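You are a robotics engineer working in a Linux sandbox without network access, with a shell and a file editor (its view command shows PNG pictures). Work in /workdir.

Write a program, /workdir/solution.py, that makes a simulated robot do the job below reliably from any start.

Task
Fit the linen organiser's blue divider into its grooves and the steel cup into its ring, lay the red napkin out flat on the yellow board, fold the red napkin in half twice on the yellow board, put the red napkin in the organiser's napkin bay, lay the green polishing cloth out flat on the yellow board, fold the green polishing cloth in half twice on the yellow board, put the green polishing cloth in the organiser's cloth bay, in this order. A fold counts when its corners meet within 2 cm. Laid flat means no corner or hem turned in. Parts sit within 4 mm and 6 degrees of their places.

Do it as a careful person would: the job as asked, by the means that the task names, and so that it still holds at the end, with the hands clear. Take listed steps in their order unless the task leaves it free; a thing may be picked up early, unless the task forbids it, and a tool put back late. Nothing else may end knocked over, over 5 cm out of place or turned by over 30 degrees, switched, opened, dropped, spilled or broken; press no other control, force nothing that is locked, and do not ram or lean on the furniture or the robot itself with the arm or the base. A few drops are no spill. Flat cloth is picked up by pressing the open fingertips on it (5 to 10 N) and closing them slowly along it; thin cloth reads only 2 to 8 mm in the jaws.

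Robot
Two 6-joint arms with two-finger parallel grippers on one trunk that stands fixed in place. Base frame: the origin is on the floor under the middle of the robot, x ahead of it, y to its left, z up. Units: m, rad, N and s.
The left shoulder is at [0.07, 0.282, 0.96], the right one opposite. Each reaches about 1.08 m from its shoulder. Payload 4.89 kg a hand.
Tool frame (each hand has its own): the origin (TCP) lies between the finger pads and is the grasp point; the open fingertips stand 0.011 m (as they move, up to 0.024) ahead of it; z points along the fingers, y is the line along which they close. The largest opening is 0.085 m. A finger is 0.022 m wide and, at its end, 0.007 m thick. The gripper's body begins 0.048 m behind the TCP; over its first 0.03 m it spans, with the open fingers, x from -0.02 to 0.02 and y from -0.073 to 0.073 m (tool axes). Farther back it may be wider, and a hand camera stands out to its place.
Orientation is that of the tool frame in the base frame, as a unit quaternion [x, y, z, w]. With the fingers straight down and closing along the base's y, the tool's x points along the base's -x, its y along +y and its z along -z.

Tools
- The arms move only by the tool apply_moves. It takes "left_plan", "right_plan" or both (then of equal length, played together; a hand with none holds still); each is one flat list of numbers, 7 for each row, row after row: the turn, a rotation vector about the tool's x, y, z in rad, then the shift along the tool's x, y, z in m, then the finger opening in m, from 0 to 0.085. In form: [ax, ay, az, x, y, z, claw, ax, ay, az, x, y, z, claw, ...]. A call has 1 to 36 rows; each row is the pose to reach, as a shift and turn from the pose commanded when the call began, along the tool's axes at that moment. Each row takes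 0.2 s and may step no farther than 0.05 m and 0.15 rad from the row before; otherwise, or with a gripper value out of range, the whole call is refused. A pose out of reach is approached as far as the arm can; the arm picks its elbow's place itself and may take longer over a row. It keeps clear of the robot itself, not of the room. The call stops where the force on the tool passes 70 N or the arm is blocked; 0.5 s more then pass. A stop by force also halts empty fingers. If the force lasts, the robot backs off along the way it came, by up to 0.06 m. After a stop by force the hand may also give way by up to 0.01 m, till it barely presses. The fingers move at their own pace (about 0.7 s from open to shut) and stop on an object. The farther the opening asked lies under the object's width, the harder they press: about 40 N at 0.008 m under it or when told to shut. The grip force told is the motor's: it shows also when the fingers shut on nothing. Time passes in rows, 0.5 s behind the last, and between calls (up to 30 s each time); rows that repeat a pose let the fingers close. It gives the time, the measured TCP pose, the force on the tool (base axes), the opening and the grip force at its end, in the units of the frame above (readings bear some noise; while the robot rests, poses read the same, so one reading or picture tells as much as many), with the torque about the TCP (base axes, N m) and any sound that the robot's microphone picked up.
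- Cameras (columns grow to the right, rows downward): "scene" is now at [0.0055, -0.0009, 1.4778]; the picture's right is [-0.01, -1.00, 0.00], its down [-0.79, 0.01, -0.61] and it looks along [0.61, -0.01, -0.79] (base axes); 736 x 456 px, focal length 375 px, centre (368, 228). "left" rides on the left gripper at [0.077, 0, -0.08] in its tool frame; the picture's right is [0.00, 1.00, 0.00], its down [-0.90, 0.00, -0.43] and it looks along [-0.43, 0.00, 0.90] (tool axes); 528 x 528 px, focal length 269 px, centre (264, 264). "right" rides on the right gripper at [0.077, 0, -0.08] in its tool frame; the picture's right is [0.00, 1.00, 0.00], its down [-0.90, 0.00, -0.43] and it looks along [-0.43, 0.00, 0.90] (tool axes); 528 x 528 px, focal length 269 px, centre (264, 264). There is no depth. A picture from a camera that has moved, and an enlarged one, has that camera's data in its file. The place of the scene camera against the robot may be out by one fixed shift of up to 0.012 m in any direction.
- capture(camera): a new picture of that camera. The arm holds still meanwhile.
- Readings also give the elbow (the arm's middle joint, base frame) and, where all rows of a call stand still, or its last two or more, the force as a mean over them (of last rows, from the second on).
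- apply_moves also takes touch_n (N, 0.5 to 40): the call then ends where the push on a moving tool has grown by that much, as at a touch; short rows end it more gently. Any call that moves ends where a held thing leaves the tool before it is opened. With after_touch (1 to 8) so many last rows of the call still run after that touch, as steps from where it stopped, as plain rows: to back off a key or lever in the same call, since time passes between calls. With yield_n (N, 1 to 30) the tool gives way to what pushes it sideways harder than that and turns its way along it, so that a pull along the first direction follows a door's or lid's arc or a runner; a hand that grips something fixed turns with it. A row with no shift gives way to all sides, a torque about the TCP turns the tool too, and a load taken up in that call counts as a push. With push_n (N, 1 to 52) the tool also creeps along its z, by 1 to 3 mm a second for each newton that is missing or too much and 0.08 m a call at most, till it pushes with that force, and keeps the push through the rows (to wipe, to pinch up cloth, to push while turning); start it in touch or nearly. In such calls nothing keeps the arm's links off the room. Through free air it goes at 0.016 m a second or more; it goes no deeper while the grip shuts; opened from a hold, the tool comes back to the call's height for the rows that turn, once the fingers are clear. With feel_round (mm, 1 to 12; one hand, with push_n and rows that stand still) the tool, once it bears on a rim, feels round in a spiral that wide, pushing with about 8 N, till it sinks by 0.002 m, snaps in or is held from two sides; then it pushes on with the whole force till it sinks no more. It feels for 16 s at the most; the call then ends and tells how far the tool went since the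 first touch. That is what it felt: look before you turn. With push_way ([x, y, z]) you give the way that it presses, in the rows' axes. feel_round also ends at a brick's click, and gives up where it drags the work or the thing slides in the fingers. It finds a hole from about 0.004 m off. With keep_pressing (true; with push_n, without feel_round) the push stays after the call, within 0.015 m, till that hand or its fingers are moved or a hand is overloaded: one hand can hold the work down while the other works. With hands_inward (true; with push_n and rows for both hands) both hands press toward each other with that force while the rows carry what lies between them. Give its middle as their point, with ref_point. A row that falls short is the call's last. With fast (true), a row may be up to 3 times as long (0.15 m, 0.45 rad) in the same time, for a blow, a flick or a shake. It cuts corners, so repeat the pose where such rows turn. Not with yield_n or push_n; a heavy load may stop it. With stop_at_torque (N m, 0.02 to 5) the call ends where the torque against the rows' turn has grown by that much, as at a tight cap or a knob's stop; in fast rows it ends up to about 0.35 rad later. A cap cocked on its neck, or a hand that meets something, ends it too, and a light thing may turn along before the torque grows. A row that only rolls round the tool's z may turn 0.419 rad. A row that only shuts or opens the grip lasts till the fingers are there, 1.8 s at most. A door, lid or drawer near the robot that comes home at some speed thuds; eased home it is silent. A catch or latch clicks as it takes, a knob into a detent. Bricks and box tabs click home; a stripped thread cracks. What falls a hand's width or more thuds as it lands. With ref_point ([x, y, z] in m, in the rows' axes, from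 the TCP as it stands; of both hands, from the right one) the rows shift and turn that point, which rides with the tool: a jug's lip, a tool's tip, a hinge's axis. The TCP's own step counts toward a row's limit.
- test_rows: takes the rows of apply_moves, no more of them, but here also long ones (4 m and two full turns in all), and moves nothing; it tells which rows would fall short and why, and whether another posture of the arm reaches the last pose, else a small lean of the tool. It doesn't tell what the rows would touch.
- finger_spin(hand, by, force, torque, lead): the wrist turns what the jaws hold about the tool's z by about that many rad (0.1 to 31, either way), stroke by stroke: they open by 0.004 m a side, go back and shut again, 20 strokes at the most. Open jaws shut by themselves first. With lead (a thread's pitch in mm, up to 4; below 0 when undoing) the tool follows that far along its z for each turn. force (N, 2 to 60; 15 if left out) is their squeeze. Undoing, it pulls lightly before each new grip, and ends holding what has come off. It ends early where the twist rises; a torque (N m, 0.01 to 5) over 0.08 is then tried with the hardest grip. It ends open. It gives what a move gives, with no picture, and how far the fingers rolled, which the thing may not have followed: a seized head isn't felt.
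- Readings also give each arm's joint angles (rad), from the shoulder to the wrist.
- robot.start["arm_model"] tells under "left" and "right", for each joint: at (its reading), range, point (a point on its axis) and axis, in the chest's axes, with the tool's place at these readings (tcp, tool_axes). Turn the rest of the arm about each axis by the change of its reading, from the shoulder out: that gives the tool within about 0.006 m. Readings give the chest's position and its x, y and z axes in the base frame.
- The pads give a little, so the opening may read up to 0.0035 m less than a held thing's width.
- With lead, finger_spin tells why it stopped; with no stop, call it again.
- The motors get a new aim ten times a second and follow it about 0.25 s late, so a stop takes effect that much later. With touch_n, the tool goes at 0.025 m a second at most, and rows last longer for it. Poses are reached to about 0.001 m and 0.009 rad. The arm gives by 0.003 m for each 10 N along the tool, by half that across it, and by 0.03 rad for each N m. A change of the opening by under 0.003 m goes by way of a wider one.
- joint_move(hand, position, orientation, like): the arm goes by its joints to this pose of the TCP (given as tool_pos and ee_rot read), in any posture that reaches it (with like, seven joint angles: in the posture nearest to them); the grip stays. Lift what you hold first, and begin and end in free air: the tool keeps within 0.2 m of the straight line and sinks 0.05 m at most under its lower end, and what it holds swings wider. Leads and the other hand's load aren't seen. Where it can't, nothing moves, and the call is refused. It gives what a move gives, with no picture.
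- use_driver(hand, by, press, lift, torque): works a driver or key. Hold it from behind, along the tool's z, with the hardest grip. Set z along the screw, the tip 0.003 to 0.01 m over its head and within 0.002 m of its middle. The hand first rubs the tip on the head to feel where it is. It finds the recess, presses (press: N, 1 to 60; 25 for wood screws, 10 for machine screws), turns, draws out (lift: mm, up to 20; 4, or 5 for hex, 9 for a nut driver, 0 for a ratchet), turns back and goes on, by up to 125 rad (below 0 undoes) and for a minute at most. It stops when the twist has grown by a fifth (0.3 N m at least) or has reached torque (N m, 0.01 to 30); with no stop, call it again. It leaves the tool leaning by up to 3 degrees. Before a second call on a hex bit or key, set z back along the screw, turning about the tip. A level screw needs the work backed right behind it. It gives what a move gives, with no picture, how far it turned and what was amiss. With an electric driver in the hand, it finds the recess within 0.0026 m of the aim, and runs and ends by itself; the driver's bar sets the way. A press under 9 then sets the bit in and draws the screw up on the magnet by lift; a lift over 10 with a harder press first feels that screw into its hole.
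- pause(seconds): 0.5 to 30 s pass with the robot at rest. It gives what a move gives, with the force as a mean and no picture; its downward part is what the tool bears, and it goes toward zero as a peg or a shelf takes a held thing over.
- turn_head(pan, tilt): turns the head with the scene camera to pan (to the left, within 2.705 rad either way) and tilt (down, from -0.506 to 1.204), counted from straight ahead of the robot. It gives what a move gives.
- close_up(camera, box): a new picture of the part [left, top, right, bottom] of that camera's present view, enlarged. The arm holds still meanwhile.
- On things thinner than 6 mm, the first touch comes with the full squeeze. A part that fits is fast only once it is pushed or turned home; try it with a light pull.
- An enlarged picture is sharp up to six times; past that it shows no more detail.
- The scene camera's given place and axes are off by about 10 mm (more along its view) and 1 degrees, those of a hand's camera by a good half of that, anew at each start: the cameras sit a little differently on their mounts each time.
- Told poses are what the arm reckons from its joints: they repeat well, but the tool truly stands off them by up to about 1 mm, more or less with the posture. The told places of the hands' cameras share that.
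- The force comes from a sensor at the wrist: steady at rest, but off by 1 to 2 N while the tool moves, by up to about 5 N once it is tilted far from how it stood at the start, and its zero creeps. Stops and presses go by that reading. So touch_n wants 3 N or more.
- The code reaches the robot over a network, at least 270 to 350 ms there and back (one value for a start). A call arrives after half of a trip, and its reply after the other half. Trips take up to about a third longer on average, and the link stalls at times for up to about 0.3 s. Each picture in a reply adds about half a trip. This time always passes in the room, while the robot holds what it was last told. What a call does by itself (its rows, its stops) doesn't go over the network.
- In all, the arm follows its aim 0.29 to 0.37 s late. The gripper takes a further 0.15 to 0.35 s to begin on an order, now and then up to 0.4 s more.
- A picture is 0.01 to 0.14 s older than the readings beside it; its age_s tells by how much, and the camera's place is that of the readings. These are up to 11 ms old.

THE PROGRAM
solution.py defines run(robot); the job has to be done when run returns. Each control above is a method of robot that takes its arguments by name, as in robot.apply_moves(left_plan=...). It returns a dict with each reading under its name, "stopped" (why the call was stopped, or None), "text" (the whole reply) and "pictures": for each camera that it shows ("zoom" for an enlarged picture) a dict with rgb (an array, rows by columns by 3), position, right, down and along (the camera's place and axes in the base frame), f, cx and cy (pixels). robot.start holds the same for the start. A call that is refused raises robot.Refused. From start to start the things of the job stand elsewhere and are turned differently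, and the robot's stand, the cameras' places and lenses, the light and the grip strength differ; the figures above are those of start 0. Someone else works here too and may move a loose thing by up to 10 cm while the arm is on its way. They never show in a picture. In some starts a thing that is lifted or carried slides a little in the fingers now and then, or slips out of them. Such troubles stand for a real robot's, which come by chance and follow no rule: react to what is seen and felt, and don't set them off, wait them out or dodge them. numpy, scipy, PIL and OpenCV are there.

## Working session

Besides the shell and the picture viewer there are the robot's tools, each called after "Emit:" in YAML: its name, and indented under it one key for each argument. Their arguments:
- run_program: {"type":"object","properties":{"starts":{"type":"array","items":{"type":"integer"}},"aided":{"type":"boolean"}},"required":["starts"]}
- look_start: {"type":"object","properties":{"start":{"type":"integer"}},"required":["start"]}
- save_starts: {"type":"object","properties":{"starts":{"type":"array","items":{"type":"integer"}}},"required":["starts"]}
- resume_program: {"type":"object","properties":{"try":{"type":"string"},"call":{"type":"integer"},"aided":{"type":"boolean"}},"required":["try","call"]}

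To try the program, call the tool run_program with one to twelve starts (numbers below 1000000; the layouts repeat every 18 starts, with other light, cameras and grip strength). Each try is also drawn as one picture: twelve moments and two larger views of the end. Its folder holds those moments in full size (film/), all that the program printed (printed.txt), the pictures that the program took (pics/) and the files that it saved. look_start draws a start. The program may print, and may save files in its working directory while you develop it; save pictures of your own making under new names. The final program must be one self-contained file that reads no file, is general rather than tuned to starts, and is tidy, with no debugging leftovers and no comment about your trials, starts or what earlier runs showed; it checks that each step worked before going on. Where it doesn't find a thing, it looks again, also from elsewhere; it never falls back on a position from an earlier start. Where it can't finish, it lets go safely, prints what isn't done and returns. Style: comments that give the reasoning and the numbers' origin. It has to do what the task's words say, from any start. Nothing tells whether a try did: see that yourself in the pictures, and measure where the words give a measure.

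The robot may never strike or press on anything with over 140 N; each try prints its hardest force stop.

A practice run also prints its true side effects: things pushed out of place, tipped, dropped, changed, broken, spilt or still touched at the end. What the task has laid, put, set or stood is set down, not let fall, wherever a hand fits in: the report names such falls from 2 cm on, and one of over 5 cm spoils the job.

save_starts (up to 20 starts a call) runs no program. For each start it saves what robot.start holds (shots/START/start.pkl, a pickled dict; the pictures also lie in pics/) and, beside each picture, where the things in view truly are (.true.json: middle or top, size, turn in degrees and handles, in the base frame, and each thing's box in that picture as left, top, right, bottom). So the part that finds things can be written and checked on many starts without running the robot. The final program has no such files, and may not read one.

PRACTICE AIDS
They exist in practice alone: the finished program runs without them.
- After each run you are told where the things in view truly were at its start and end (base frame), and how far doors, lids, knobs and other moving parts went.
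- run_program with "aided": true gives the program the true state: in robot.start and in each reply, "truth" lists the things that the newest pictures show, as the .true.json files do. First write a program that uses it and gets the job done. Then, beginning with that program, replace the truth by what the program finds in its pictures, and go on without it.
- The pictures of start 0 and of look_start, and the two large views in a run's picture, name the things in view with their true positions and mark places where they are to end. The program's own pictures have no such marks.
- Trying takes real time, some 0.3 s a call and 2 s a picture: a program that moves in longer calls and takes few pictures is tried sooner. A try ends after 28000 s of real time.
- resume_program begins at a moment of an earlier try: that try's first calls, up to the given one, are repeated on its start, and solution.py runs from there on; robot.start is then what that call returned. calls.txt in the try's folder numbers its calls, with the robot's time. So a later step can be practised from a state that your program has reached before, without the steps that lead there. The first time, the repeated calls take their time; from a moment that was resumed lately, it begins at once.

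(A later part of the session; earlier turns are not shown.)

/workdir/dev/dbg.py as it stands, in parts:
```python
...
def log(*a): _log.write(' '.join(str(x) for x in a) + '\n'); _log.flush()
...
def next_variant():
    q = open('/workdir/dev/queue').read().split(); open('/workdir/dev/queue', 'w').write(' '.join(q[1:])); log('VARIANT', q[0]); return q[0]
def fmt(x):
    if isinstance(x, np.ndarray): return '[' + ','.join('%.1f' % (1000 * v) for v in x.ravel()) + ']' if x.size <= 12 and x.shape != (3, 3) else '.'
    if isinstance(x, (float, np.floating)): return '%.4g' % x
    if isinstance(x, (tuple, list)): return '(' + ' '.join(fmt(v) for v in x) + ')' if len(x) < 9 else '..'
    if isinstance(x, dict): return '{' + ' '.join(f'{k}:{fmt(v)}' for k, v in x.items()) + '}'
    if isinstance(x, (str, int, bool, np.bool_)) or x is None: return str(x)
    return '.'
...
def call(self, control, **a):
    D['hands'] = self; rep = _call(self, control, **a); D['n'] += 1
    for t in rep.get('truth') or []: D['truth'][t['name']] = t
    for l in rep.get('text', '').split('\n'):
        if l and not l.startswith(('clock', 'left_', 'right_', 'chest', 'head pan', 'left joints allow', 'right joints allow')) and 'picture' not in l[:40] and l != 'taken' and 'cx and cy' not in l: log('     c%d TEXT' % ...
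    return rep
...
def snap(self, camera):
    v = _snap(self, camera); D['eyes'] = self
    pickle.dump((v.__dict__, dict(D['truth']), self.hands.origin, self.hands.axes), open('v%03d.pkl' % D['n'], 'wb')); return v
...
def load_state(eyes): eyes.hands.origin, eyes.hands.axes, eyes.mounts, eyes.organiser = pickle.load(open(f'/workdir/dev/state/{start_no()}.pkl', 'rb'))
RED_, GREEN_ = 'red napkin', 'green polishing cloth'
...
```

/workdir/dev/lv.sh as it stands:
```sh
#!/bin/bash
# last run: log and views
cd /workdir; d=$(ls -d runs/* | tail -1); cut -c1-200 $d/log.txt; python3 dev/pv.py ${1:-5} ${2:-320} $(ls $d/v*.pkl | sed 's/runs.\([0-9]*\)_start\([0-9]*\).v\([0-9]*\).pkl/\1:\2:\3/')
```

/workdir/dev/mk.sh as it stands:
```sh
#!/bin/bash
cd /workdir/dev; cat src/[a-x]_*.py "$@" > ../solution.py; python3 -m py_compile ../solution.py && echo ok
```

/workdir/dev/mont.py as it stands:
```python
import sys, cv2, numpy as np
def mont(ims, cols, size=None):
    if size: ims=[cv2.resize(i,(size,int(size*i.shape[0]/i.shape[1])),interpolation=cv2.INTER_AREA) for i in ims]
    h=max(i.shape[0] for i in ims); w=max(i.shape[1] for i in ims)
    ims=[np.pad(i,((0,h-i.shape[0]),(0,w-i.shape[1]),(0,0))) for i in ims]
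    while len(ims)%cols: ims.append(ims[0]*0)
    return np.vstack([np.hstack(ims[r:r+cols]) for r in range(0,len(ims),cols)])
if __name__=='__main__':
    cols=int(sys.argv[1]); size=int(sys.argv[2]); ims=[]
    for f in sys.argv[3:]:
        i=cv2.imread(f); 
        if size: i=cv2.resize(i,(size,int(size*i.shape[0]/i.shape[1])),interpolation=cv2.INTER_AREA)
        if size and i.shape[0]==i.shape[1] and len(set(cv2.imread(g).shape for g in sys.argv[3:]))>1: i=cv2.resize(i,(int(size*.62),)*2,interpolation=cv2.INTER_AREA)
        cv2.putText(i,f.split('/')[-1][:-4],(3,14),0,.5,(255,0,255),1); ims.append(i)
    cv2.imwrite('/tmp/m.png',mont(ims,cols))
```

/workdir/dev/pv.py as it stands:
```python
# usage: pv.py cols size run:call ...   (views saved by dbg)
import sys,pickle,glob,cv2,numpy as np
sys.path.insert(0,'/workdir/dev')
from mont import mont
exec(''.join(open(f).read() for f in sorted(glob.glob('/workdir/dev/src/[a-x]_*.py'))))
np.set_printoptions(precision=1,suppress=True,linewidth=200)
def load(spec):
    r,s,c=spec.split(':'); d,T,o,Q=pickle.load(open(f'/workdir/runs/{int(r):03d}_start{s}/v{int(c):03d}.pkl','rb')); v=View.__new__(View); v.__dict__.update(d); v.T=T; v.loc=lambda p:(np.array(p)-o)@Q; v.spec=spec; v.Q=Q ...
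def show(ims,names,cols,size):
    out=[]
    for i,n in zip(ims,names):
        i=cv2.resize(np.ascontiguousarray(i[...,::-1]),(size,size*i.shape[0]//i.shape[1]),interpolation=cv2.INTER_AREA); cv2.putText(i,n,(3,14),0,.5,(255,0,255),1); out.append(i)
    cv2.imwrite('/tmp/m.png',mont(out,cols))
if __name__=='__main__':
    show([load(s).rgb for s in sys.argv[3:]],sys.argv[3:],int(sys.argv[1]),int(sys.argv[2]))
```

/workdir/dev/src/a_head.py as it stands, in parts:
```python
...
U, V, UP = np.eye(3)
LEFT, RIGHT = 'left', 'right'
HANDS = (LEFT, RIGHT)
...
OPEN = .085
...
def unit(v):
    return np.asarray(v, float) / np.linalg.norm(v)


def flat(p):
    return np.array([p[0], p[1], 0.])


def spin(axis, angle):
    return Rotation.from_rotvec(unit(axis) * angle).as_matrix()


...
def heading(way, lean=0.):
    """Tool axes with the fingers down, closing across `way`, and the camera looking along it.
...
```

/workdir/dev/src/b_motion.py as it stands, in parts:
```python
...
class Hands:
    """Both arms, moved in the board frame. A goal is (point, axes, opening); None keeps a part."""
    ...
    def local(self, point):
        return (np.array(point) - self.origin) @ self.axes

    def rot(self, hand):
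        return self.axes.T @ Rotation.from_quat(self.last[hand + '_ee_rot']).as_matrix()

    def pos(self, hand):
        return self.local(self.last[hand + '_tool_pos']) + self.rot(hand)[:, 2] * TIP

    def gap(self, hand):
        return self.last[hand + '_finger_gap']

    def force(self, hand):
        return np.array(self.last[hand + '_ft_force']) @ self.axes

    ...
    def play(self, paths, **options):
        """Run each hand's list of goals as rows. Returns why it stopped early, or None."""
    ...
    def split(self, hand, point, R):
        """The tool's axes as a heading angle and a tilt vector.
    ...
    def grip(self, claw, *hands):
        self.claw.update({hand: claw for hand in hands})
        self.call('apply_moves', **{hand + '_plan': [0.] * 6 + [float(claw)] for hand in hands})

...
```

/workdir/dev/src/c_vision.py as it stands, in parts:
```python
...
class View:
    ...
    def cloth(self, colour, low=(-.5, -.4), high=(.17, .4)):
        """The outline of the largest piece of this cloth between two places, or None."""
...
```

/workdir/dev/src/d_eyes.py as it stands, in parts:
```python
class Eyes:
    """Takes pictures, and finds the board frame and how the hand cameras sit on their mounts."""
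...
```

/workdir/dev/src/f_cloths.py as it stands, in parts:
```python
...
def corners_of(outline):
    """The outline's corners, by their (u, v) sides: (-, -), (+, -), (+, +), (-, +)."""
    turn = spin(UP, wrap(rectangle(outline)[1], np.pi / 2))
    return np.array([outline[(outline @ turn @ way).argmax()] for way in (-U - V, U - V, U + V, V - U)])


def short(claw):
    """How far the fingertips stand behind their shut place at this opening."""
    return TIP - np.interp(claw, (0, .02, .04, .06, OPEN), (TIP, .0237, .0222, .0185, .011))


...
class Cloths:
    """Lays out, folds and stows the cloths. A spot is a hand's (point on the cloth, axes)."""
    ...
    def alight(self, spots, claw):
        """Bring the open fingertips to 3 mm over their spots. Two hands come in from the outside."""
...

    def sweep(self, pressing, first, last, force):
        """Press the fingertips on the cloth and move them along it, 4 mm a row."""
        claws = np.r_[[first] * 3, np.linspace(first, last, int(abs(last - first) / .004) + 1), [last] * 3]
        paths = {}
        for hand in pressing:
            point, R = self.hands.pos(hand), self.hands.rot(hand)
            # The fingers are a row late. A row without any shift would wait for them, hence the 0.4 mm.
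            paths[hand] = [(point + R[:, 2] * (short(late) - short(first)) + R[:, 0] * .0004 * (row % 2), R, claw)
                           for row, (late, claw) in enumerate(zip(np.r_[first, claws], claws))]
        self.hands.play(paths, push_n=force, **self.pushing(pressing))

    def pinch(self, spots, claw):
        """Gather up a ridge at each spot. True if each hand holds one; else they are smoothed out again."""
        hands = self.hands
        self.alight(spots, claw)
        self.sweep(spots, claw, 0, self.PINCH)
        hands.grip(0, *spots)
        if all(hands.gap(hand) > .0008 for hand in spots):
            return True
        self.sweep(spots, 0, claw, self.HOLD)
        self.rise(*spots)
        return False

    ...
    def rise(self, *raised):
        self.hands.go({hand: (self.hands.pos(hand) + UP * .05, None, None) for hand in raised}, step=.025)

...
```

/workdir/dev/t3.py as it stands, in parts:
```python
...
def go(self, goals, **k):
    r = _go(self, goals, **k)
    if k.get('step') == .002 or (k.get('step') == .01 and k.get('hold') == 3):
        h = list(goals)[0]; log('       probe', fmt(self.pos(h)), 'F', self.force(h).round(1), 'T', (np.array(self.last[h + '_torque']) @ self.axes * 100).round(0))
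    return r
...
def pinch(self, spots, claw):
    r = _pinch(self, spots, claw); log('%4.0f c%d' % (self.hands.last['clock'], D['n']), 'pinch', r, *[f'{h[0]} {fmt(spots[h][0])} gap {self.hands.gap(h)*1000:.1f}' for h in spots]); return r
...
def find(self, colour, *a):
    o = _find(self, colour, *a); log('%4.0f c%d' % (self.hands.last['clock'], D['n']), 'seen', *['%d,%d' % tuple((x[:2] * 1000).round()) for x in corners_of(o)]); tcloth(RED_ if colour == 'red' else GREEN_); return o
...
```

```bash
cd /workdir; python3 dev/pv.py 5 330 $(for c in 82 94 100 108 119 130 150 162 173 184; do echo 29:108:$c; done); cp /tmp/m.png /tmp/a.png; ls runs/029_start108/v1[34]*.pkl runs/029_start108/v19*.pkl;  python3 dev/pv.py 5 330 29:113:64 29:113:72 29:113:74 29:124:34 29:124:37; for s in 111 117 119; do echo == $s; grep -v "probe\|cup_\|divider_\|organiser\|lay_out\|fold_\|as much as\|draw_on\|seen\|take" runs/029_start$s/log.txt | cut -c1-150 | head -42; done
```

```text
runs/029_start108/v130.pkl
runs/029_start108/v141.pkl
runs/029_start108/v144.pkl
runs/029_start108/v195.pkl
== 111
  69 c31 calibrate .. -> True
     TRUE yellow board [-1.1,0.1,0.2] yaw 0.0 tilt None
     TRUE divider [8.1,196.0,29.2] yaw 1.0 tilt 0
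  74 c33 upright_divider 0.002 -> [6.0,193.5,19.8]
  82 c36 upright_divider 0.002 -> None
  90 c39 upright_divider 0.002 -> [9.3,193.5,18.9]
  98 c42 upright_divider 0.002 -> None
 106 c45 upright_divider 0.002 -> [8.7,193.7,19.8]
 115 c48 upright_divider 0.002 -> None
 123 c51 upright_divider 0.002 -> [8.8,193.8,20.4]
 131 c54 upright_divider 0.002 -> None
 139 c57 upright_divider 0.002 -> [6.1,193.7,18.4]
 147 c60 upright_divider 0.002 -> None
 155 c63 upright_divider 0.002 -> [6.1,193.7,20.4]
 163 c66 upright_divider 0.002 -> None
 171 c69 upright_divider 0.002 -> [9.0,194.1,20.0]
 179 c72 upright_divider 0.002 -> [7.6,196.2,4.8]
 202 c83 insert right [249.7,36.9,29.3] 0.03 -> True
 207 c87 upright_divider 0.001 -> [259.0,37.6,-1.4]
     TRUE divider [259.1,36.9,28.2] yaw 0.0 tilt 0
     TRUE straw cup [-146.1,191.7,31.2] yaw 12.0 tilt 0
 254 c109 insert left [143.4,181.4,44.0] 0.023 -> False
 266 c114 put_back left [-147.8,191.0,39.0] 0.085 -> None
 310 c133 insert left [146.1,182.0,44.0] 0.023 -> True
     TRUE straw cup [145.9,182.6,36.2] yaw 7.0 tilt 0
     TRUE  red -358,-208,-35 -112,-183,-4 -151,67,2 -396,26,-4 top 3 open 1.0 | 01,23: 249 248 03,12: 239 253 02,13: 346 352
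 334 c144 slide right ([-10.0,-58.0,0.0]) 0 -> None
     TRUE  red -230,-207,-35 17,-182,-4 -21,67,4 -267,26,-3 top 4 open 1.0 | 01,23: 250 250 03,12: 238 252 02,13: 346 352
 351 c150 slide right ([108.2,2.4,0.0]) -0.1442 -> None
     TRUE  red -120,-140,1 128,-129,1 120,122,2 -129,110,2 top 4 open 1.0 | 01,23: 248 250 03,12: 250 251 02,13: 355 351
 369 c157 slide left ([0.0,100.0,0.0]) -0.0424 -> None
     TRUE  red -124,-129,1 125,-126,1 125,127,2 -124,123,2 top 3 open 1.0 | 01,23: 249 250 03,12: 252 252 02,13: 357 352
 402 c164 pinch True l [-108.5,-2.3,0.0] gap 2.0 r [110.5,1.3,0.0] gap 2.0
     TRUE  red -123,1,1 126,3,1 126,6,2 -123,-1,2 top 16 open 0.52 | 01,23: 250 249 03,12: 2 3 02,13: 250 249
 446 c175 pinch True l [3.3,-13.5,1.0] gap 3.2 r [5.0,-97.5,1.0] gap 2.8
     TRUE  red -9,-6,1 30,-32,1 19,-20,1 -13,-13,1 top 31 open 0.28 | 01,23: 47 33 03,12: 8 16 02,13: 32 47
 487 c186 pinch True r [-47.2,-73.0,4.0] gap 8.8
     TRUE stowed red 258,23,2 304,9,2 290,16,2 251,14,2 top 34 open 0.26 | 01,23: 48 40 03,12: 12 16 02,13: 33 54
     TRUE  gre -152,67,1 106,45,1 74,198,-3 -114,313,-3 top 30 open 0.89 | 01,23: 260 220 03,12: 249 156 02,13: 262 347
 535 c201 slide right ([-0.0,-105.0,0.0]) 0.1868 -> None
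     TRUE  gre -60,-66,1 156,27,1 77,183,-3 -142,183,-3 top 28 open 0.88 | 01,23: 235 219 03,12: 262 175 02,13: 284 336
 548 c207 slide right ([-0.0,-105.0,0.0]) -0.2955 -> None
== 117
  70 c31 calibrate .. -> True
     TRUE yellow board [-0.9,-0.7,0.2] yaw 0.1 tilt None
     TRUE divider [14.3,210.0,29.2] yaw -3.9 tilt 0
  76 c34 upright_divider 0.002 -> [18.4,209.1,-69.0]
  83 c36 upright_divider 0.002 -> [13.7,212.1,-64.2]
 108 c48 insert left [230.0,37.0,28.8] 0.03 -> True
 113 c52 upright_divider 0.001 -> [262.1,39.1,-1.8]
     TRUE divider [262.8,37.2,28.2] yaw 0.1 tilt 0
     TRUE straw cup [-151.9,207.6,31.2] yaw -0.9 tilt 0
 168 c76 insert left [145.6,181.2,44.0] 0.023 -> True
     TRUE straw cup [145.1,182.7,36.2] yaw -11.9 tilt 0
     TRUE  red -413,-196,-11 -166,-202,-23 -149,41,2 -398,55,-5 top 2 open 1.0 | 01,23: 247 249 03,12: 252 245 02,13: 355 347
 202 c87 pinch True r [-170.0,-67.0,-4.0] gap 3.2
 216 c92 slide right ([-40.0,-67.0,0.0]) 0 -> None
     TRUE  red -287,-179,-3 -98,-143,1 -9,38,4 -255,72,-3 top 9 open 0.99 | 01,23: 193 249 03,12: 252 202 02,13: 353 266
 234 c98 slide right ([127.8,1.0,0.0]) 0.3427 -> None
     TRUE  red -61,-181,-4 103,-80,1 107,119,3 -115,35,1 top 18 open 0.91 | 01,23: 192 237 03,12: 223 199 02,13: 344 247
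 252 c105 slide left ([-0.0,100.0,0.0]) -0.1659 -> None
     TRUE  red -61,-173,-3 103,-76,1 113,127,20 -123,70,1 top 20 open 1.0 | 01,23: 191 244 03,12: 251 204 02,13: 348 269
 272 c113 slide left ([-100.0,0.0,0.0]) -0.1505 -> None
     TRUE  red -102,-143,1 87,-66,1 113,127,16 -125,79,1 top 16 open 0.94 | 01,23: 204 243 03,12: 223 195 02,13: 345 256
 291 c121 slide left ([0.0,100.0,0.0]) -0.006438 -> None
     TRUE  red -102,-143,1 87,-66,1 114,127,19 -124,84,1 top 19 open 0.96 | 01,23: 204 243 03,12: 228 196 02,13: 347 259
 317 c128 pinch True l [-96.8,-26.5,0.0] gap 3.5 r [94.8,13.0,0.0] gap 1.9
     TRUE  red -121,-46,1 119,20,2 152,0,1 -96,-8,1 top 16 open 0.57 | 01,23: 249 248 03,12: 46 39 02,13: 277 216
 358 c139 pinch True l [28.4,-19.9,1.0] gap 6.7 r [38.7,-103.3,1.0] gap 11.1
     TRUE  red 6,-38,1 -7,1,2 20,-13,9 5,12,5 top 37 open 0.28 | 01,23: 41 30 03,12: 50 32 02,13: 29 16
 395 c150 pinch True r [-34.0,-65.5,4.0] gap 11.1
     TRUE stowed red 215,0,2 271,2,2 288,-16,9 179,-24,2 top 48 open 0.19 | 01,23: 56 109 03,12: 43 25 02,13: 74 95
     TRUE  gre -134,75,1 119,47,1 147,236,-1 -103,305,-3 top 29 open 0.83 | 01,23: 254 260 03,12: 231 191 02,13: 324 340
 445 c165 slide right ([-0.0,-105.0,0.0]) 0.1651 -> None
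     TRUE  gre -134,75,1 119,47,1 147,236,-1 -103,305,-3 top 29 open 0.83 | 01,23: 254 260 03,12: 231 191 02,13: 324 340
 458 c171 slide right ([-0.0,-105.0,0.0]) 0.1602 -> None
     TRUE  gre -134,75,1 119,47,1 147,236,-1 -103,305,-3 top 29 open 0.83 | 01,23: 254 260 03,12: 231 191 02,13: 324 340
 472 c177 slide right ([0.0,-105.0,0.0]) 0.1451 -> None
     TRUE  gre -134,75,1 119,47,1 147,236,-1 -103,305,-3 top 29 open 0.83 | 01,23: 254 260 03,12: 231 191 02,13: 324 340
 486 c183 slide right ([-0.0,-105.0,0.0]) 0.1598 -> None
     TRUE  gre -134,75,1 119,47,1 147,236,-1 -103,305,-3 top 29 open 0.83 | 01,23: 254 260 03,12: 231 191 02,13: 324 340
 500 c189 slide right ([0.0,-105.0,0.0]) 0.1574 -> None
     TRUE  gre -134,75,1 119,47,1 147,236,-1 -103,305,-3 top 29 open 0.83 | 01,23: 254 260 03,12: 231 191 02,13: 324 340
 514 c195 slide right ([0.0,-105.0,0.0]) 0.1639 -> None
     TRUE  gre -134,75,1 119,47,1 147,236,-1 -103,305,-3 top 29 open 0.83 | 01,23: 254 260 03,12: 231 191 02,13: 324 340
== 119
  71 c31 calibrate .. -> True
     TRUE yellow board [-0.9,0.2,-0.6] yaw -0.1 tilt None
     TRUE divider [5.2,195.3,28.4] yaw 0.9 tilt 0
  77 c34 upright_divider 0.002 -> [5.8,193.0,14.8]
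  86 c37 upright_divider 0.002 -> [5.3,195.2,12.7]
 110 c48 insert right [260.5,36.8,29.1] 0.03 -> True
 115 c52 upright_divider 0.001 -> [260.4,37.0,-1.1]
     TRUE divider [259.4,36.4,27.4] yaw -0.1 tilt 0
     TRUE straw cup [-131.3,209.1,30.4] yaw -1.1 tilt 0
 175 c78 insert right [143.5,181.5,44.0] 0.023 -> True
     TRUE straw cup [143.7,182.3,35.4] yaw -19.1 tilt 0
     TRUE  red -377,-177,-4 -129,-190,-6 -112,61,0 -361,74,-4 top 0 open 1.0 | 01,23: 249 249 03,12: 252 252 02,13: 356 353
 203 c90 slide right ([-8.0,-63.0,0.0]) 0 -> None
     TRUE  red -248,-177,-4 1,-190,-6 16,62,2 -233,74,-4 top 3 open 1.0 | 01,23: 249 249 03,12: 251 253 02,13: 356 353
 220 c96 slide right ([109.1,-1.2,0.0]) 0.07275 -> None
     TRUE  red -121,-135,0 128,-125,0 122,125,4 -128,115,1 top 4 open 1.0 | 01,23: 249 250 03,12: 250 250 02,13: 355 351
 243 c102 pinch True l [-109.5,-7.8,0.0] gap 2.4 r [110.0,1.8,0.0] gap 2.0
     TRUE  red -125,-9,0 124,4,0 126,6,1 -123,-9,0 top 15 open 0.53 | 01,23: 249 249 03,12: 3 3 02,13: 252 246
 285 c113 pinch True l [1.4,-18.0,1.0] gap 10.9 r [6.1,-101.8,1.0] gap 3.7
     TRUE  red 17,-38,0 20,-25,0 10,-13,1 -21,-26,0 top 32 open 0.3 | 01,23: 14 35 03,12: 41 15 02,13: 26 41
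 323 c124 pinch True r [-56.0,-66.2,4.0] gap 11.9
     TRUE stowed red 310,-12,1 334,-10,1 331,2,5 283,-23,1 top 40 open 0.27 | 01,23: 24 54 03,12: 28 12 02,13: 26 52
     TRUE  gre -185,95,-4 64,23,0 149,227,0 -85,338,-4 top 28 open 0.96 | 01,23: 259 259 03,12: 263 221 02,13: 358 349
 373 c139 slide right ([0.0,-105.0,0.0]) 0.4114 -> None
     TRUE  gre -65,-101,0 162,-13,0 112,211,4 -129,153,0 top 29 open 0.9 | 01,23: 244 248 03,12: 262 230 02,13: 359 335
 386 c145 slide right ([-0.0,-105.0,0.0]) -0.2142 -> None
     TRUE  gre -60,-109,0 164,-15,0 109,214,6 -130,144,0 top 26 open 0.92 | 01,23: 243 249 03,12: 263 236 02,13: 365 334
 399 c151 slide right ([-0.0,-105.0,0.0]) -0.2227 -> None
     TRUE  gre -70,-111,0 159,-17,0 107,215,7 -132,143,0 top 26 open 0.92 | 01,23: 247 250 03,12: 262 238 02,13: 371 332
 411 c157 slide right ([0.0,-105.0,0.0]) -0.1954 -> None
     TRUE  gre -59,-109,0 167,-14,-1 109,214,5 -131,143,0 top 26 open 0.92 | 01,23: 245 250 03,12: 262 235 02,13: 364 336
 424 c163 slide right ([-0.0,-105.0,0.0]) -0.2341 -> None
     TRUE  gre -61,-108,0 162,-15,0 108,214,5 -131,144,0 top 26 open 0.92 | 01,23: 242 250 03,12: 261 235 02,13: 363 334
 437 c169 slide right ([-0.0,-105.0,0.0]) -0.2262 -> None
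     TRUE  gre -70,-110,0 157,-19,0 107,214,6 -133,143,0 top 26 open 0.92 | 01,23: 246 250 03,12: 260 238 02,13: 369 332
 450 c175 slide right ([0.0,-105.0,0.0]) -0.1934 -> None
     TRUE  gre -61,-108,0 162,-16,0 108,214,5 -131,144,0 top 26 open 0.92 | 01,23: 242 250 03,12: 261 236 02,13: 363 335
 463 c181 slide right ([-0.0,-105.0,0.0]) -0.2242 -> None
Traceback (most recent call last):
  File "solution.py", line 1008, in run
  File "solution.py", line 954, in w
```

View /tmp/a.png

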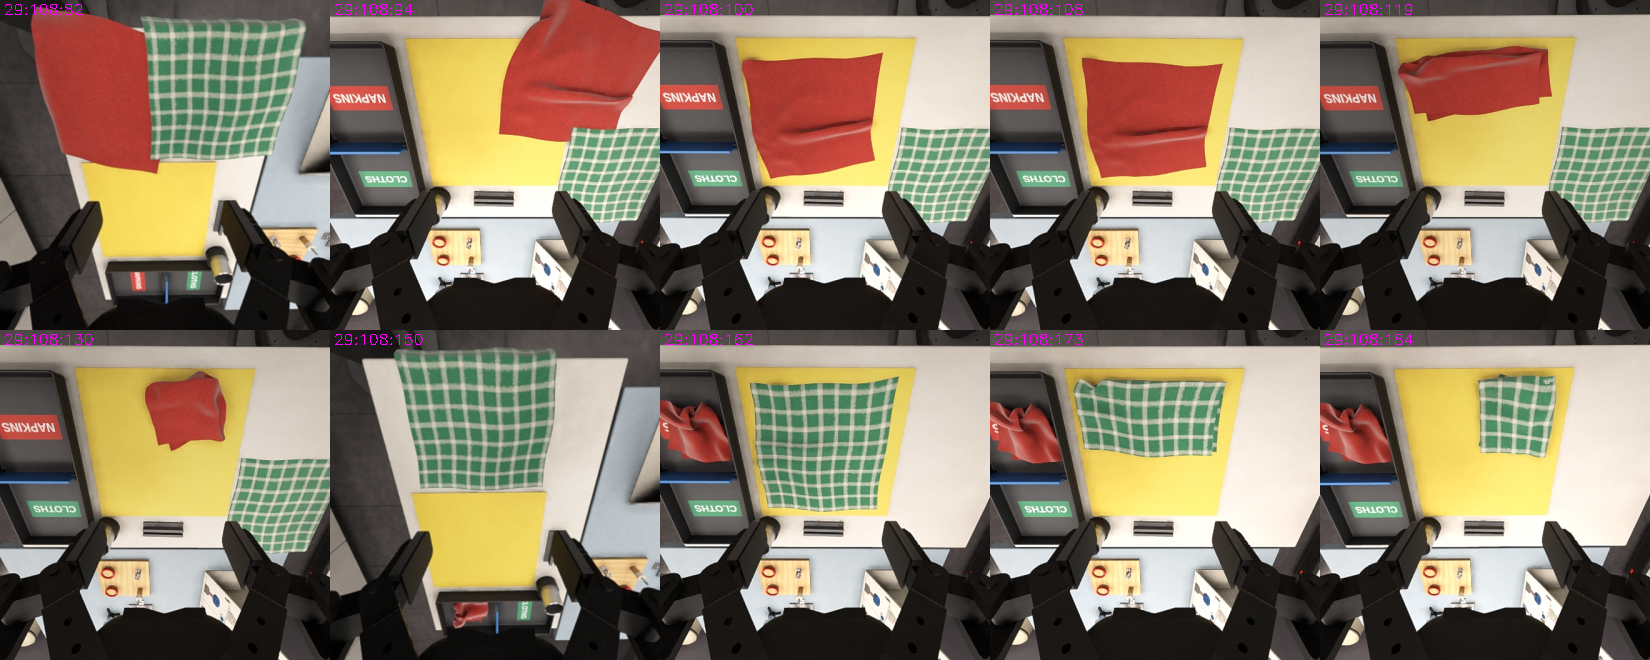

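View /tmp/m.png

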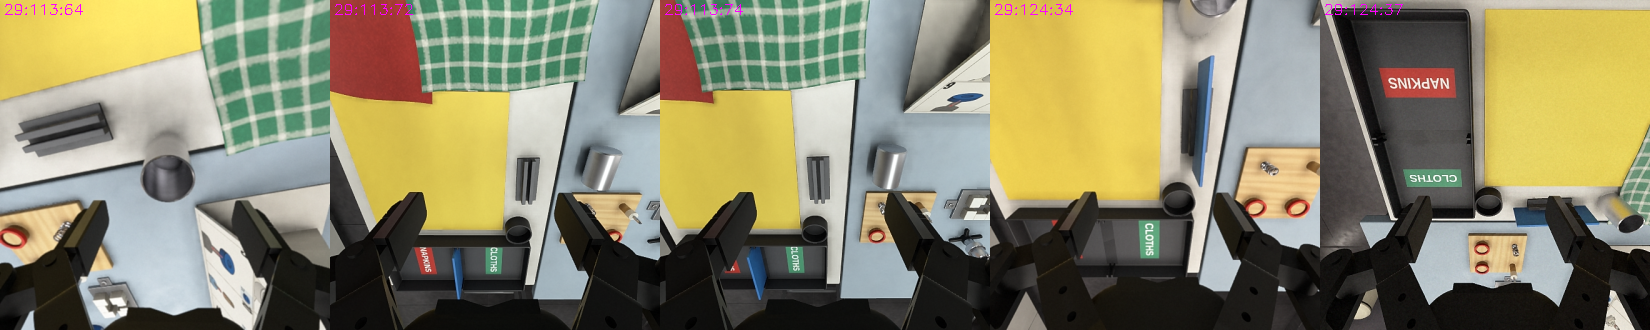

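```bash
cd /workdir
grep -n "seen\|pinch" runs/029_start111/log.txt | sed -n 1,9p | cut -c1-100; grep -n "seen\|pinch" runs/029_start119/log.txt | sed -n 1,8p | cut -c1-100
cat > dev/x1.py <<'E'
def tc(tag):
    t = D['truth'].get(NAME[0]); h = D['hands']; c = h.local(t['own_corners']); m = max(np.linalg.norm(a - b) for a in c for b in c)
    log(' ', tag, *['%d,%d,%d' % tuple((x * 1000).round()) for x in c], 'top %d' % round((t['top_z'] - h.origin[2]) * 1000), 'spread %d' % (m * 1000), *['%s %.1f' % (k[0], h.gap(k) * 1000) for k in HANDS if h.gap(k) < .02])
NAME = [RED_]
def setup(robot, colour='red'):
    hands = Hands(robot); eyes = Eyes(hands); load_state(eyes); D['hands'] = hands; NAME[0] = RED_ if colour == 'red' else GREEN_
    for k in HANDS:
        if hands.gap(k) < .015: hands.claw[k] = 0.
    return hands, eyes, Cloths(hands, eyes)
def run(robot):
    hands, eyes, cl = setup(robot)
    try:
        corners = corners_of(eyes.snap(RIGHT).cloth('red')); tc('start')
        ends = (corners[0] + corners[1]) / 2, (corners[2] + corners[3]) / 2
        line = np.cross(UP, unit(corners[1] + corners[2] - corners[0] - corners[3]))
        spots = {LEFT: (ends[1] - line * .016 + UP * .001, heading(-line, .22)), RIGHT: (ends[1] - line * .1 + UP * .001, heading(line, .22))}
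        trail = np.cross(line, UP); claw = OPEN
        cl.pinch(spots, claw); eyes.snap(LEFT); eyes.snap(RIGHT); tc('pinched'); log(fmt(hands.pos(LEFT)), fmt(hands.pos(RIGHT)))
        ridge, roll = claw / 2, .6
        hang, starts = .125 - ridge, {hand: (hands.pos(hand), hands.rot(hand)) for hand in spots}; end = -hang - .005
        def through(stops, step, hold=0):
            hands.go({hand: [(point + trail * x + UP * z, spin(np.cross(-UP, trail), roll * part) @ R, None) for x, z, part in stops] for hand, (point, R) in starts.items()}, step=step, hold=hold); eyes.snap(LEFT)
        through([(0, hang + .02, 0), (end + hang + .05, hang + .02, 0)], .015, 2); tc('up')
        through([(end + hang + .04, hang - .004, 0), (end + hang + .01, hang - .012, .3)], .012); tc('touch')
        through([(end + hang * .55, hang * .5, .7)], .012); tc('half')
        through([(end, .015, 1)], .012); tc('down')
        hands.grip(.03, *spots); eyes.snap(LEFT); tc('open')
        through([(end - ridge - .02, .024, 1), (end - ridge - .04, .07, 1)], .01); tc('away')
        cl.find('red')
    except Exception: log(traceback.format_exc())
E
cd dev; ./mk.sh dbg.py x1.py
```

```text
62: 319 c139 seen -360,-183 -115,-180 -156,64 -394,25
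66: 339 c146 seen -224,-187 17,-180 -19,68 -259,22
70: 356 c152 seen -117,-139 129,-127 122,121 -131,108
73: 376 c160 seen -121,-127 126,-124 125,127 -126,122
76: 402 c164 pinch True l [-108.5,-2.3,0.0] gap 2.0 r [110.5,1.3,0.0] gap 2.0
77: 423 c171 seen -118,-123 137,-120 127,6 -121,-1
80: 446 c175 pinch True l [3.3,-13.5,1.0] gap 3.2 r [5.0,-97.5,1.0] gap 2.8
81: 466 c182 seen -123,-112 5,-146 31,-33 -102,-1
84: 487 c186 pinch True r [-47.2,-73.0,4.0] gap 8.8
36: 187 c85 seen -376,-176 -133,-186 -115,60 -359,72
40: 207 c92 seen -242,-173 -1,-186 17,61 -226,70
44: 224 c98 seen -118,-133 128,-123 122,128 -131,116
47: 243 c102 pinch True l [-109.5,-7.8,0.0] gap 2.4 r [110.0,1.8,0.0] gap 2.0
48: 265 c109 seen -116,-129 138,-119 125,7 -124,-11
51: 285 c113 pinch True l [1.4,-18.0,1.0] gap 10.9 r [6.1,-101.8,1.0] gap 3.7
52: 306 c120 seen -123,-120 11,-138 10,-13 -122,6
55: 323 c124 pinch True r [-56.0,-66.2,4.0] gap 11.9
ok
```

Emit:
resume_program:
  try: "029_start111"
  call: 171
  aided: true

```text
start 111: the program ran to its end; ended at 473 s after 22 calls; force stops 0; side effects: none; picture: runs/030_start111/film.png
truly, at the start (base frame, m): divider middle [0.796, 0.122, 0.773], turned -44.0 degrees; straw cup middle [0.684, 0.228, 0.775], turned 147.0 degrees; red napkin middle [0.421, 0.115, 0.74], its own corners [[0.251, 0.095, 0.709], [0.443, -0.061, 0.74], [0.592, 0.143, 0.746], [0.39, 0.287, 0.74]], 100% lying open; yellow board top [0.651, -0.01, 0.744], turned -45.0 degrees; organiser's napkin bay top [0.799, -0.229, 0.745], turned -45.0 degrees; green polishing cloth middle [0.553, 0.311, 0.738], its own corners [[0.377, 0.292, 0.707], [0.549, 0.128, 0.742], [0.733, 0.314, 0.741], [0.562, 0.476, 0.703]], 98% lying open; organiser's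 cloth bay top [0.922, -0.106, 0.745], turned -45.0 degrees; measure leaflet middle [0.885, 0.529, 0.873], turned 45.0 degrees; linen organiser middle [0.84, -0.147, 0.757], turned -45.0 degrees
truly, at the end (base frame, m): divider middle [0.863, -0.169, 0.772], turned -45.0 degrees; straw cup middle [0.884, 0.015, 0.78], turned 142.0 degrees; red napkin middle [0.567, -0.017, 0.749], its own corners [[0.647, -0.022, 0.745], [0.655, -0.02, 0.746], [0.655, -0.015, 0.747], [0.639, -0.002, 0.746]], 28% lying open; yellow board top [0.651, -0.01, 0.744], turned -45.0 degrees; organiser's napkin bay top [0.8, -0.23, 0.745], turned -45.0 degrees; green polishing cloth middle [0.772, 0.118, 0.748], its own corners [[0.591, 0.144, 0.745], [0.759, -0.054, 0.745], [0.844, 0.077, 0.741], [0.792, 0.291, 0.741]], 89% lying open; organiser's cloth bay top [0.924, -0.108, 0.745], turned -45.0 degrees; linen organiser middle [0.841, -0.148, 0.757], turned -45.0 degrees; valve spring middle [0.933, 0.17, 0.763], turned 135.0 degrees; chamber seal middle [0.993, 0.11, 0.761], turned 135.0 degrees
```

```bash
cd /workdir; dev/lv.sh 5 330
```

```text
  start -123,1,1 126,3,1 126,6,2 -123,-1,2 top 16 spread 249
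  pinched -79,-1,1 95,-6,1 84,-1,2 -73,-4,2 top 34 spread 174 l 2.8 r 2.8
[4.3,-15.2,3.4] [5.7,-95.4,4.0]
  up 31,-18,6 68,-6,10 72,-2,16 36,-8,23 top 133 spread 44 l 2.8 r 2.8
  touch 22,-13,1 59,-5,1 56,-1,2 0,-5,1 top 104 spread 59 l 2.8 r 2.8
  half 22,-13,1 41,-7,1 38,-3,1 -4,-1,2 top 72 spread 45 l 2.8 r 2.8
  down 5,-13,1 9,-7,2 5,-3,3 -15,-3,2 top 43 spread 24 l 2.8 r 2.8
  open 5,-11,1 9,-4,2 5,0,3 -15,-3,2 top 37 spread 24
  away 5,-11,1 9,-4,2 5,-1,3 -15,-3,2 top 22 spread 24
```

View /tmp/m.png

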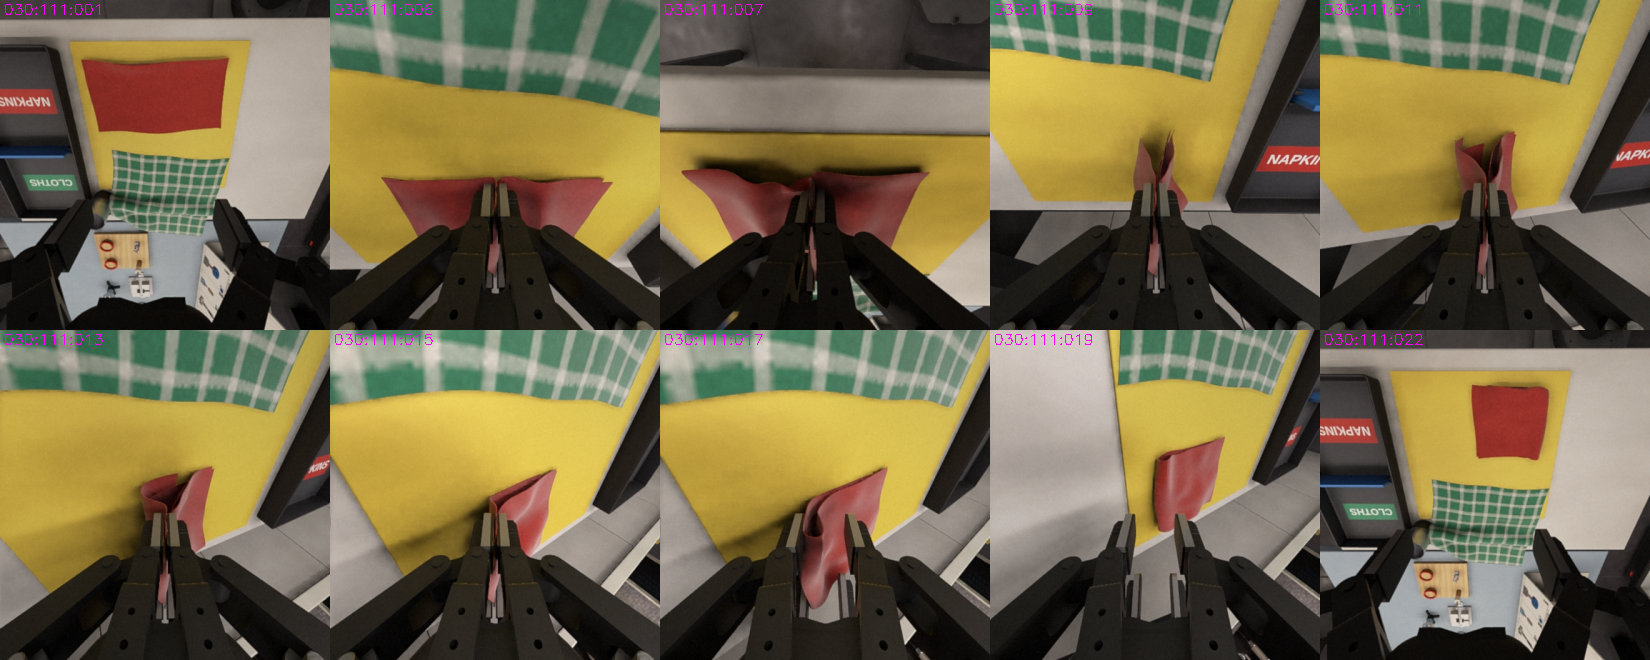

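```bash
cd /workdir/dev; python3 - <<'E'
p='src/f_cloths.py'; s=open(p).read()
s=s.replace('''    def sweep(self, pressing, first, last, force):
        """Press the fingertips on the cloth and move them along it, 4 mm a row."""''','''    def sweep(self, pressing, first, last, force, still=0 * U):
        """Press the fingertips on the cloth and move them along it, 4 mm a row.

        With `still`, the hand moves so that the finger on that side stays where it is.
        """''')
s=s.replace('''            paths[hand] = [(point + R[:, 2] * (short(late) - short(first)) + R[:, 0] * .0004 * (row % 2), R, claw)
''','''            paths[hand] = [(point + R[:, 2] * (short(late) - short(first)) + still * (first - late) / 2
                            + R[:, 0] * .0004 * (row % 2), R, claw)
''')
s=s.replace("def pinch(self, spots, claw):","def pinch(self, spots, claw, still=0 * U):").replace("self.sweep(spots, claw, 0, self.PINCH)","self.sweep(spots, claw, 0, self.PINCH, still)").replace("self.sweep(spots, 0, claw, self.HOLD)","self.sweep(spots, 0, claw, self.HOLD, still)")
open(p,'w').write(s)
E
sed -n '1,/^def run/p' x1.py | sed '$d' > x0.py
cat > x2.py <<'E'
def cs(): return D['hands'].local(D['truth'][NAME[0]]['own_corners'])
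def run(robot):
    hands, eyes, cl = setup(robot)
    try:
        eyes.snap(RIGHT); tc('start')
        for N, claw, lean in ((7, OPEN, .22), (7, OPEN, .22), (10, OPEN, .22), (12, OPEN, .22), (4.5, OPEN, .22), (7, .06, .22), (10, .06, .22), (7, OPEN, .22)):
            c = cs(); m = flat(c.mean(0)); cl.PINCH = N
            spots = {LEFT: (m - V * .016 + UP * .001, heading(-V, lean)), RIGHT: (m - V * .1 + UP * .001, heading(V, lean))}
            cl.pinch(spots, claw); eyes.snap(LEFT); d = cs()
            log(N, claw, 'moved', np.round((d - c)[:, 0] * 1000), 'dist', np.round((d[:, 0] - hands.pos(LEFT)[0]) * 1000), 'top %.0f' % ((D['truth'][RED_]['top_z'] - hands.origin[2]) * 1000), 'gaps %.1f %.1f' % (hands.gap(LEFT) * 1000, hands.gap(RIGHT) * 1000))
            cl.sweep(spots, 0, claw, 5); cl.rise(LEFT, RIGHT); eyes.snap(LEFT); tc('   back')
    except Exception: log(traceback.format_exc())
E
./mk.sh dbg.py x0.py x2.py
```

```text
ok
```

Emit:
resume_program:
  try: "029_start111"
  call: 171
  aided: true

```text
start 111: the program ran to its end; ended at 648 s after 65 calls; force stops 0; side effects: none; picture: runs/031_start111/film.png
truly, at the start (base frame, m): divider middle [0.796, 0.122, 0.773], turned -44.0 degrees; straw cup middle [0.684, 0.228, 0.775], turned 147.0 degrees; red napkin middle [0.421, 0.115, 0.74], its own corners [[0.251, 0.095, 0.709], [0.443, -0.061, 0.74], [0.592, 0.143, 0.746], [0.39, 0.287, 0.74]], 100% lying open; yellow board top [0.651, -0.01, 0.744], turned -45.0 degrees; organiser's napkin bay top [0.799, -0.229, 0.745], turned -45.0 degrees; green polishing cloth middle [0.553, 0.311, 0.738], its own corners [[0.377, 0.292, 0.707], [0.549, 0.128, 0.742], [0.733, 0.314, 0.741], [0.562, 0.476, 0.703]], 98%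 lying open; organiser's cloth bay top [0.922, -0.106, 0.745], turned -45.0 degrees; measure leaflet middle [0.885, 0.529, 0.873], turned 45.0 degrees; linen organiser middle [0.84, -0.147, 0.757], turned -45.0 degrees
truly, at the end (base frame, m): divider middle [0.863, -0.169, 0.772], turned -45.0 degrees; straw cup middle [0.884, 0.015, 0.78], turned 142.0 degrees; red napkin middle [0.607, -0.063, 0.749], its own corners [[0.545, 0.051, 0.745], [0.709, -0.125, 0.745], [0.727, -0.101, 0.747], [0.548, 0.045, 0.746]], 47% lying open; yellow board top [0.651, -0.01, 0.744], turned -45.0 degrees; green polishing cloth middle [0.772, 0.118, 0.748], its own corners [[0.591, 0.144, 0.745], [0.759, -0.054, 0.745], [0.844, 0.077, 0.741], [0.792, 0.291, 0.741]], 89% lying open; organiser's cloth bay top [0.924, -0.108, 0.745], turned -45.0 degrees; linen organiser middle [0.841, -0.148, 0.757], turned -45.0 degrees; drying board middle [0.993, 0.166, 0.756], turned 45.0 degrees
```

```bash
cd /workdir; dev/lv.sh 6 270
```

```text
  start -123,1,1 126,3,1 126,6,2 -123,-1,2 top 16 spread 249
7 0.085 moved [ 47. -30. -51.  47.] dist [-79.  93.  72. -79.] top 24 gaps 4.1 4.1
     back -107,-1,1 125,-8,1 115,9,1 -109,-4,1 top 18 spread 233
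7 0.085 moved [ 41. -32. -49.  41.] dist [-73.  86.  59. -74.] top 44 gaps 2.4 3.6
     back -103,-1,1 116,-4,1 107,18,1 -106,-6,1 top 22 spread 222
10 0.085 moved [ 35. -35. -40.  39.] dist [-74.  76.  62. -72.] top 45 gaps 2.0 3.2
     back -103,-4,1 106,-7,1 105,14,1 -111,-8,1 top 26 spread 217
12 0.085 moved [ 32. -30. -40.  35.] dist [-72.  76.  64. -77.] top 44 gaps 2.8 3.2
     back -111,-15,1 109,-13,1 106,10,2 -116,-17,1 top 29 spread 224
4.5 0.085 moved [ 33. -34. -49.  39.] dist [-76.  78.  59. -74.] top 47 gaps 3.2 3.2
     back -116,-20,1 108,-18,1 102,11,2 -118,-25,1 top 34 spread 226
7 0.06 moved [ 25. -20. -16.  28.] dist [-86.  94.  92. -84.] top 41 gaps 3.2 2.4
     back -125,-25,1 116,-24,1 114,1,3 -121,-29,2 top 31 spread 241
10 0.06 moved [ 32. -18. -23.  33.] dist [-90. 102.  94. -85.] top 41 gaps 2.8 2.0
     back -123,-23,1 124,-36,1 115,-6,2 -118,-27,2 top 32 spread 247
7 0.085 moved [ 40. -40. -37.  49.] dist [-82.  84.  77. -68.] top 53 gaps 2.4 2.0
     back -119,-32,1 121,-40,1 117,-10,3 -113,-34,2 top 35 spread 240
```

View /tmp/m.png

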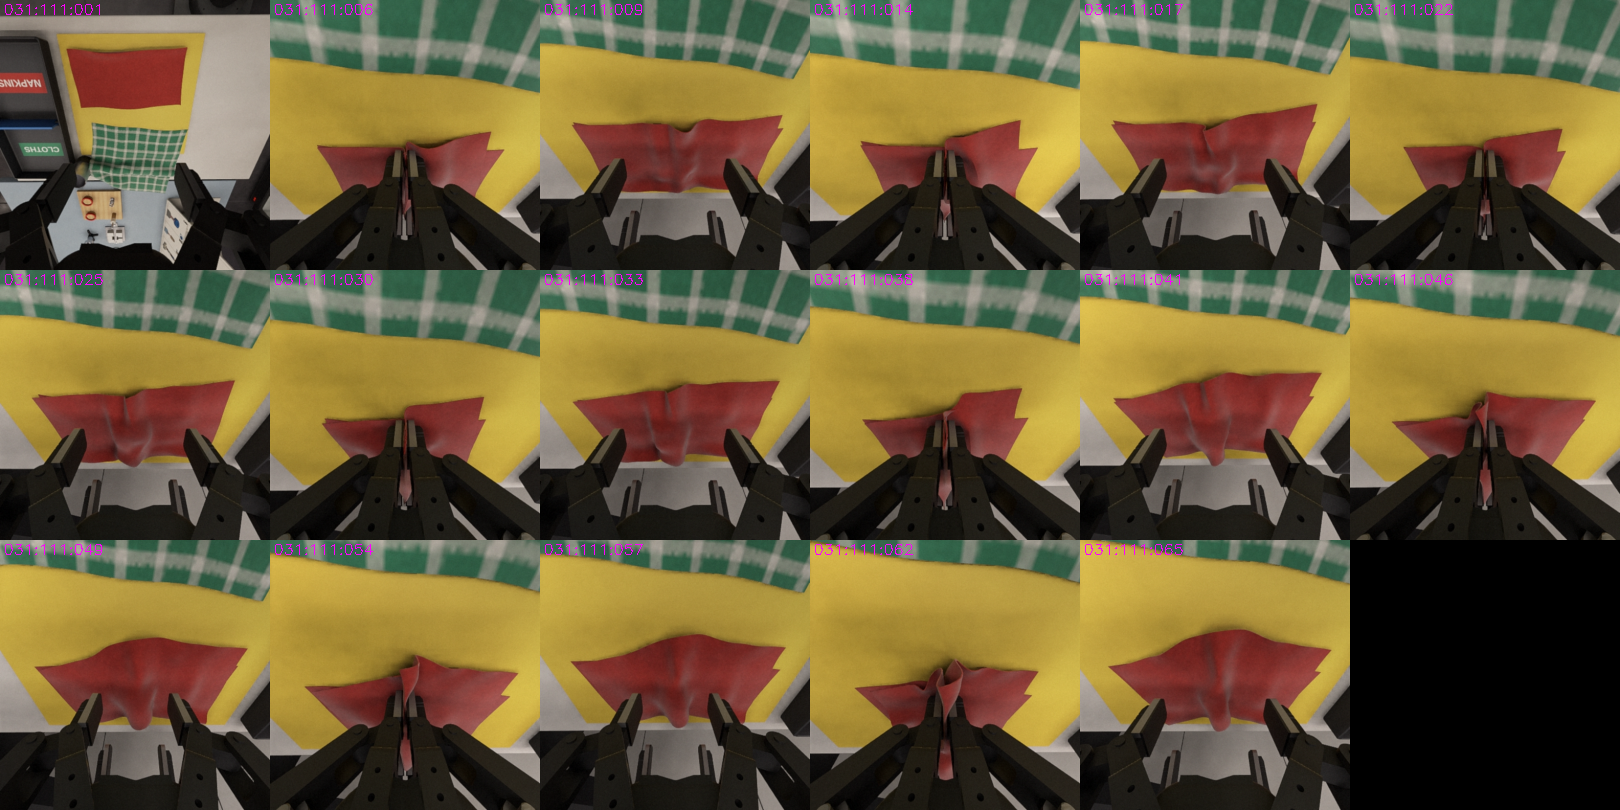

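```bash
cd /workdir/dev; cat > x3.py <<'E'
def cs(): return D['hands'].local(D['truth'][NAME[0]]['own_corners'])
def ft(h, k): return np.r_[h.force(k), np.array(h.last[k + '_torque']) @ h.axes * 100]
def run(robot):
    hands, eyes, cl = setup(robot)
    try:
        X = next_variant().split(','); N, claw, lean = map(float, X[:3])
        eyes.snap(RIGHT); c = cs(); m = flat(c.mean(0))
        spots = {LEFT: (m - V * .016 + UP * .001, heading(-V, lean)), RIGHT: (m - V * .1 + UP * .001, heading(V, lean))}
        cl.alight(spots, claw); hands.call('pause', seconds=1); zero = {k: ft(hands, k) for k in HANDS}
        def show(tag):
            log(tag, np.round((cs() - c)[:, 0] * 1000).astype(int), 'v', np.round((cs() - c)[1:3, 1] * 1000).astype(int), 'top %.0f' % ((D['truth'][RED_]['top_z'] - hands.origin[2]) * 1000), *['| %s g%.0f z%.1f Fu%.1f Fz%.1f Tv%.0f' % (k[0], hands.gap(k) * 1000, 1000 * (hands.pos(k)[2] + short(hands.gap(k))), *(ft(hands, k) - zero[k])[[0, 2, 4]]) for k in HANDS])
        def stay(cl_, rows):
            hands.play({k: [(hands.pos(k) + hands.rot(k)[:, 0] * .0004 * (i == 0), hands.rot(k), cl_) for i in range(rows)] for k in HANDS}, push_n=N)
        stay(claw, 8); show('press')
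        g = claw
        while g > .003:
            g = max(0, g - .005); stay(g, 5)
            if round(g * 1000) % 10 == 5 or g > .06 or g == 0: show('%.0f' % (g * 1000))
        hands.grip(0, *HANDS); eyes.snap(LEFT); show('shut')
    except Exception: log(traceback.format_exc())
E
./mk.sh dbg.py x0.py x3.py; echo "7,.085,.22" > queue
```

```text
ok
```

Emit:
resume_program:
  try: "029_start111"
  call: 171
  aided: true

```text
start 111: the program ran to its end; ended at 483 s after 24 calls; force stops 0; side effects: red napkin is still touched; picture: runs/032_start111/film.png
truly, at the start (base frame, m): divider middle [0.796, 0.122, 0.773], turned -44.0 degrees; straw cup middle [0.684, 0.228, 0.775], turned 147.0 degrees; red napkin middle [0.421, 0.115, 0.74], its own corners [[0.251, 0.095, 0.709], [0.443, -0.061, 0.74], [0.592, 0.143, 0.746], [0.39, 0.287, 0.74]], 100% lying open; yellow board top [0.651, -0.01, 0.744], turned -45.0 degrees; organiser's napkin bay top [0.799, -0.229, 0.745], turned -45.0 degrees; green polishing cloth middle [0.553, 0.311, 0.738], its own corners [[0.377, 0.292, 0.707], [0.549, 0.128, 0.742], [0.733, 0.314, 0.741], [0.562, 0.476, 0.703]], 98% lying open; organiser's cloth bay top [0.922, -0.106, 0.745], turned -45.0 degrees; measure leaflet middle [0.885, 0.529, 0.873], turned 45.0 degrees; linen organiser middle [0.84, -0.147, 0.757], turned -45.0 degrees
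truly, at the end (base frame, m): divider middle [0.863, -0.169, 0.772], turned -45.0 degrees; straw cup middle [0.884, 0.015, 0.78], turned 142.0 degrees; red napkin middle [0.612, -0.062, 0.749], its own corners [[0.597, 0.043, 0.745], [0.704, -0.104, 0.745], [0.714, -0.086, 0.745], [0.595, 0.04, 0.746]], 38% lying open; yellow board top [0.651, -0.01, 0.744], turned -45.0 degrees; green polishing cloth middle [0.772, 0.118, 0.748], its own corners [[0.591, 0.144, 0.745], [0.759, -0.054, 0.745], [0.844, 0.077, 0.741], [0.792, 0.291, 0.741]], 89% lying open; organiser's cloth bay top [0.924, -0.108, 0.745], turned -45.0 degrees; linen organiser middle [0.841, -0.148, 0.757], turned -45.0 degrees
```

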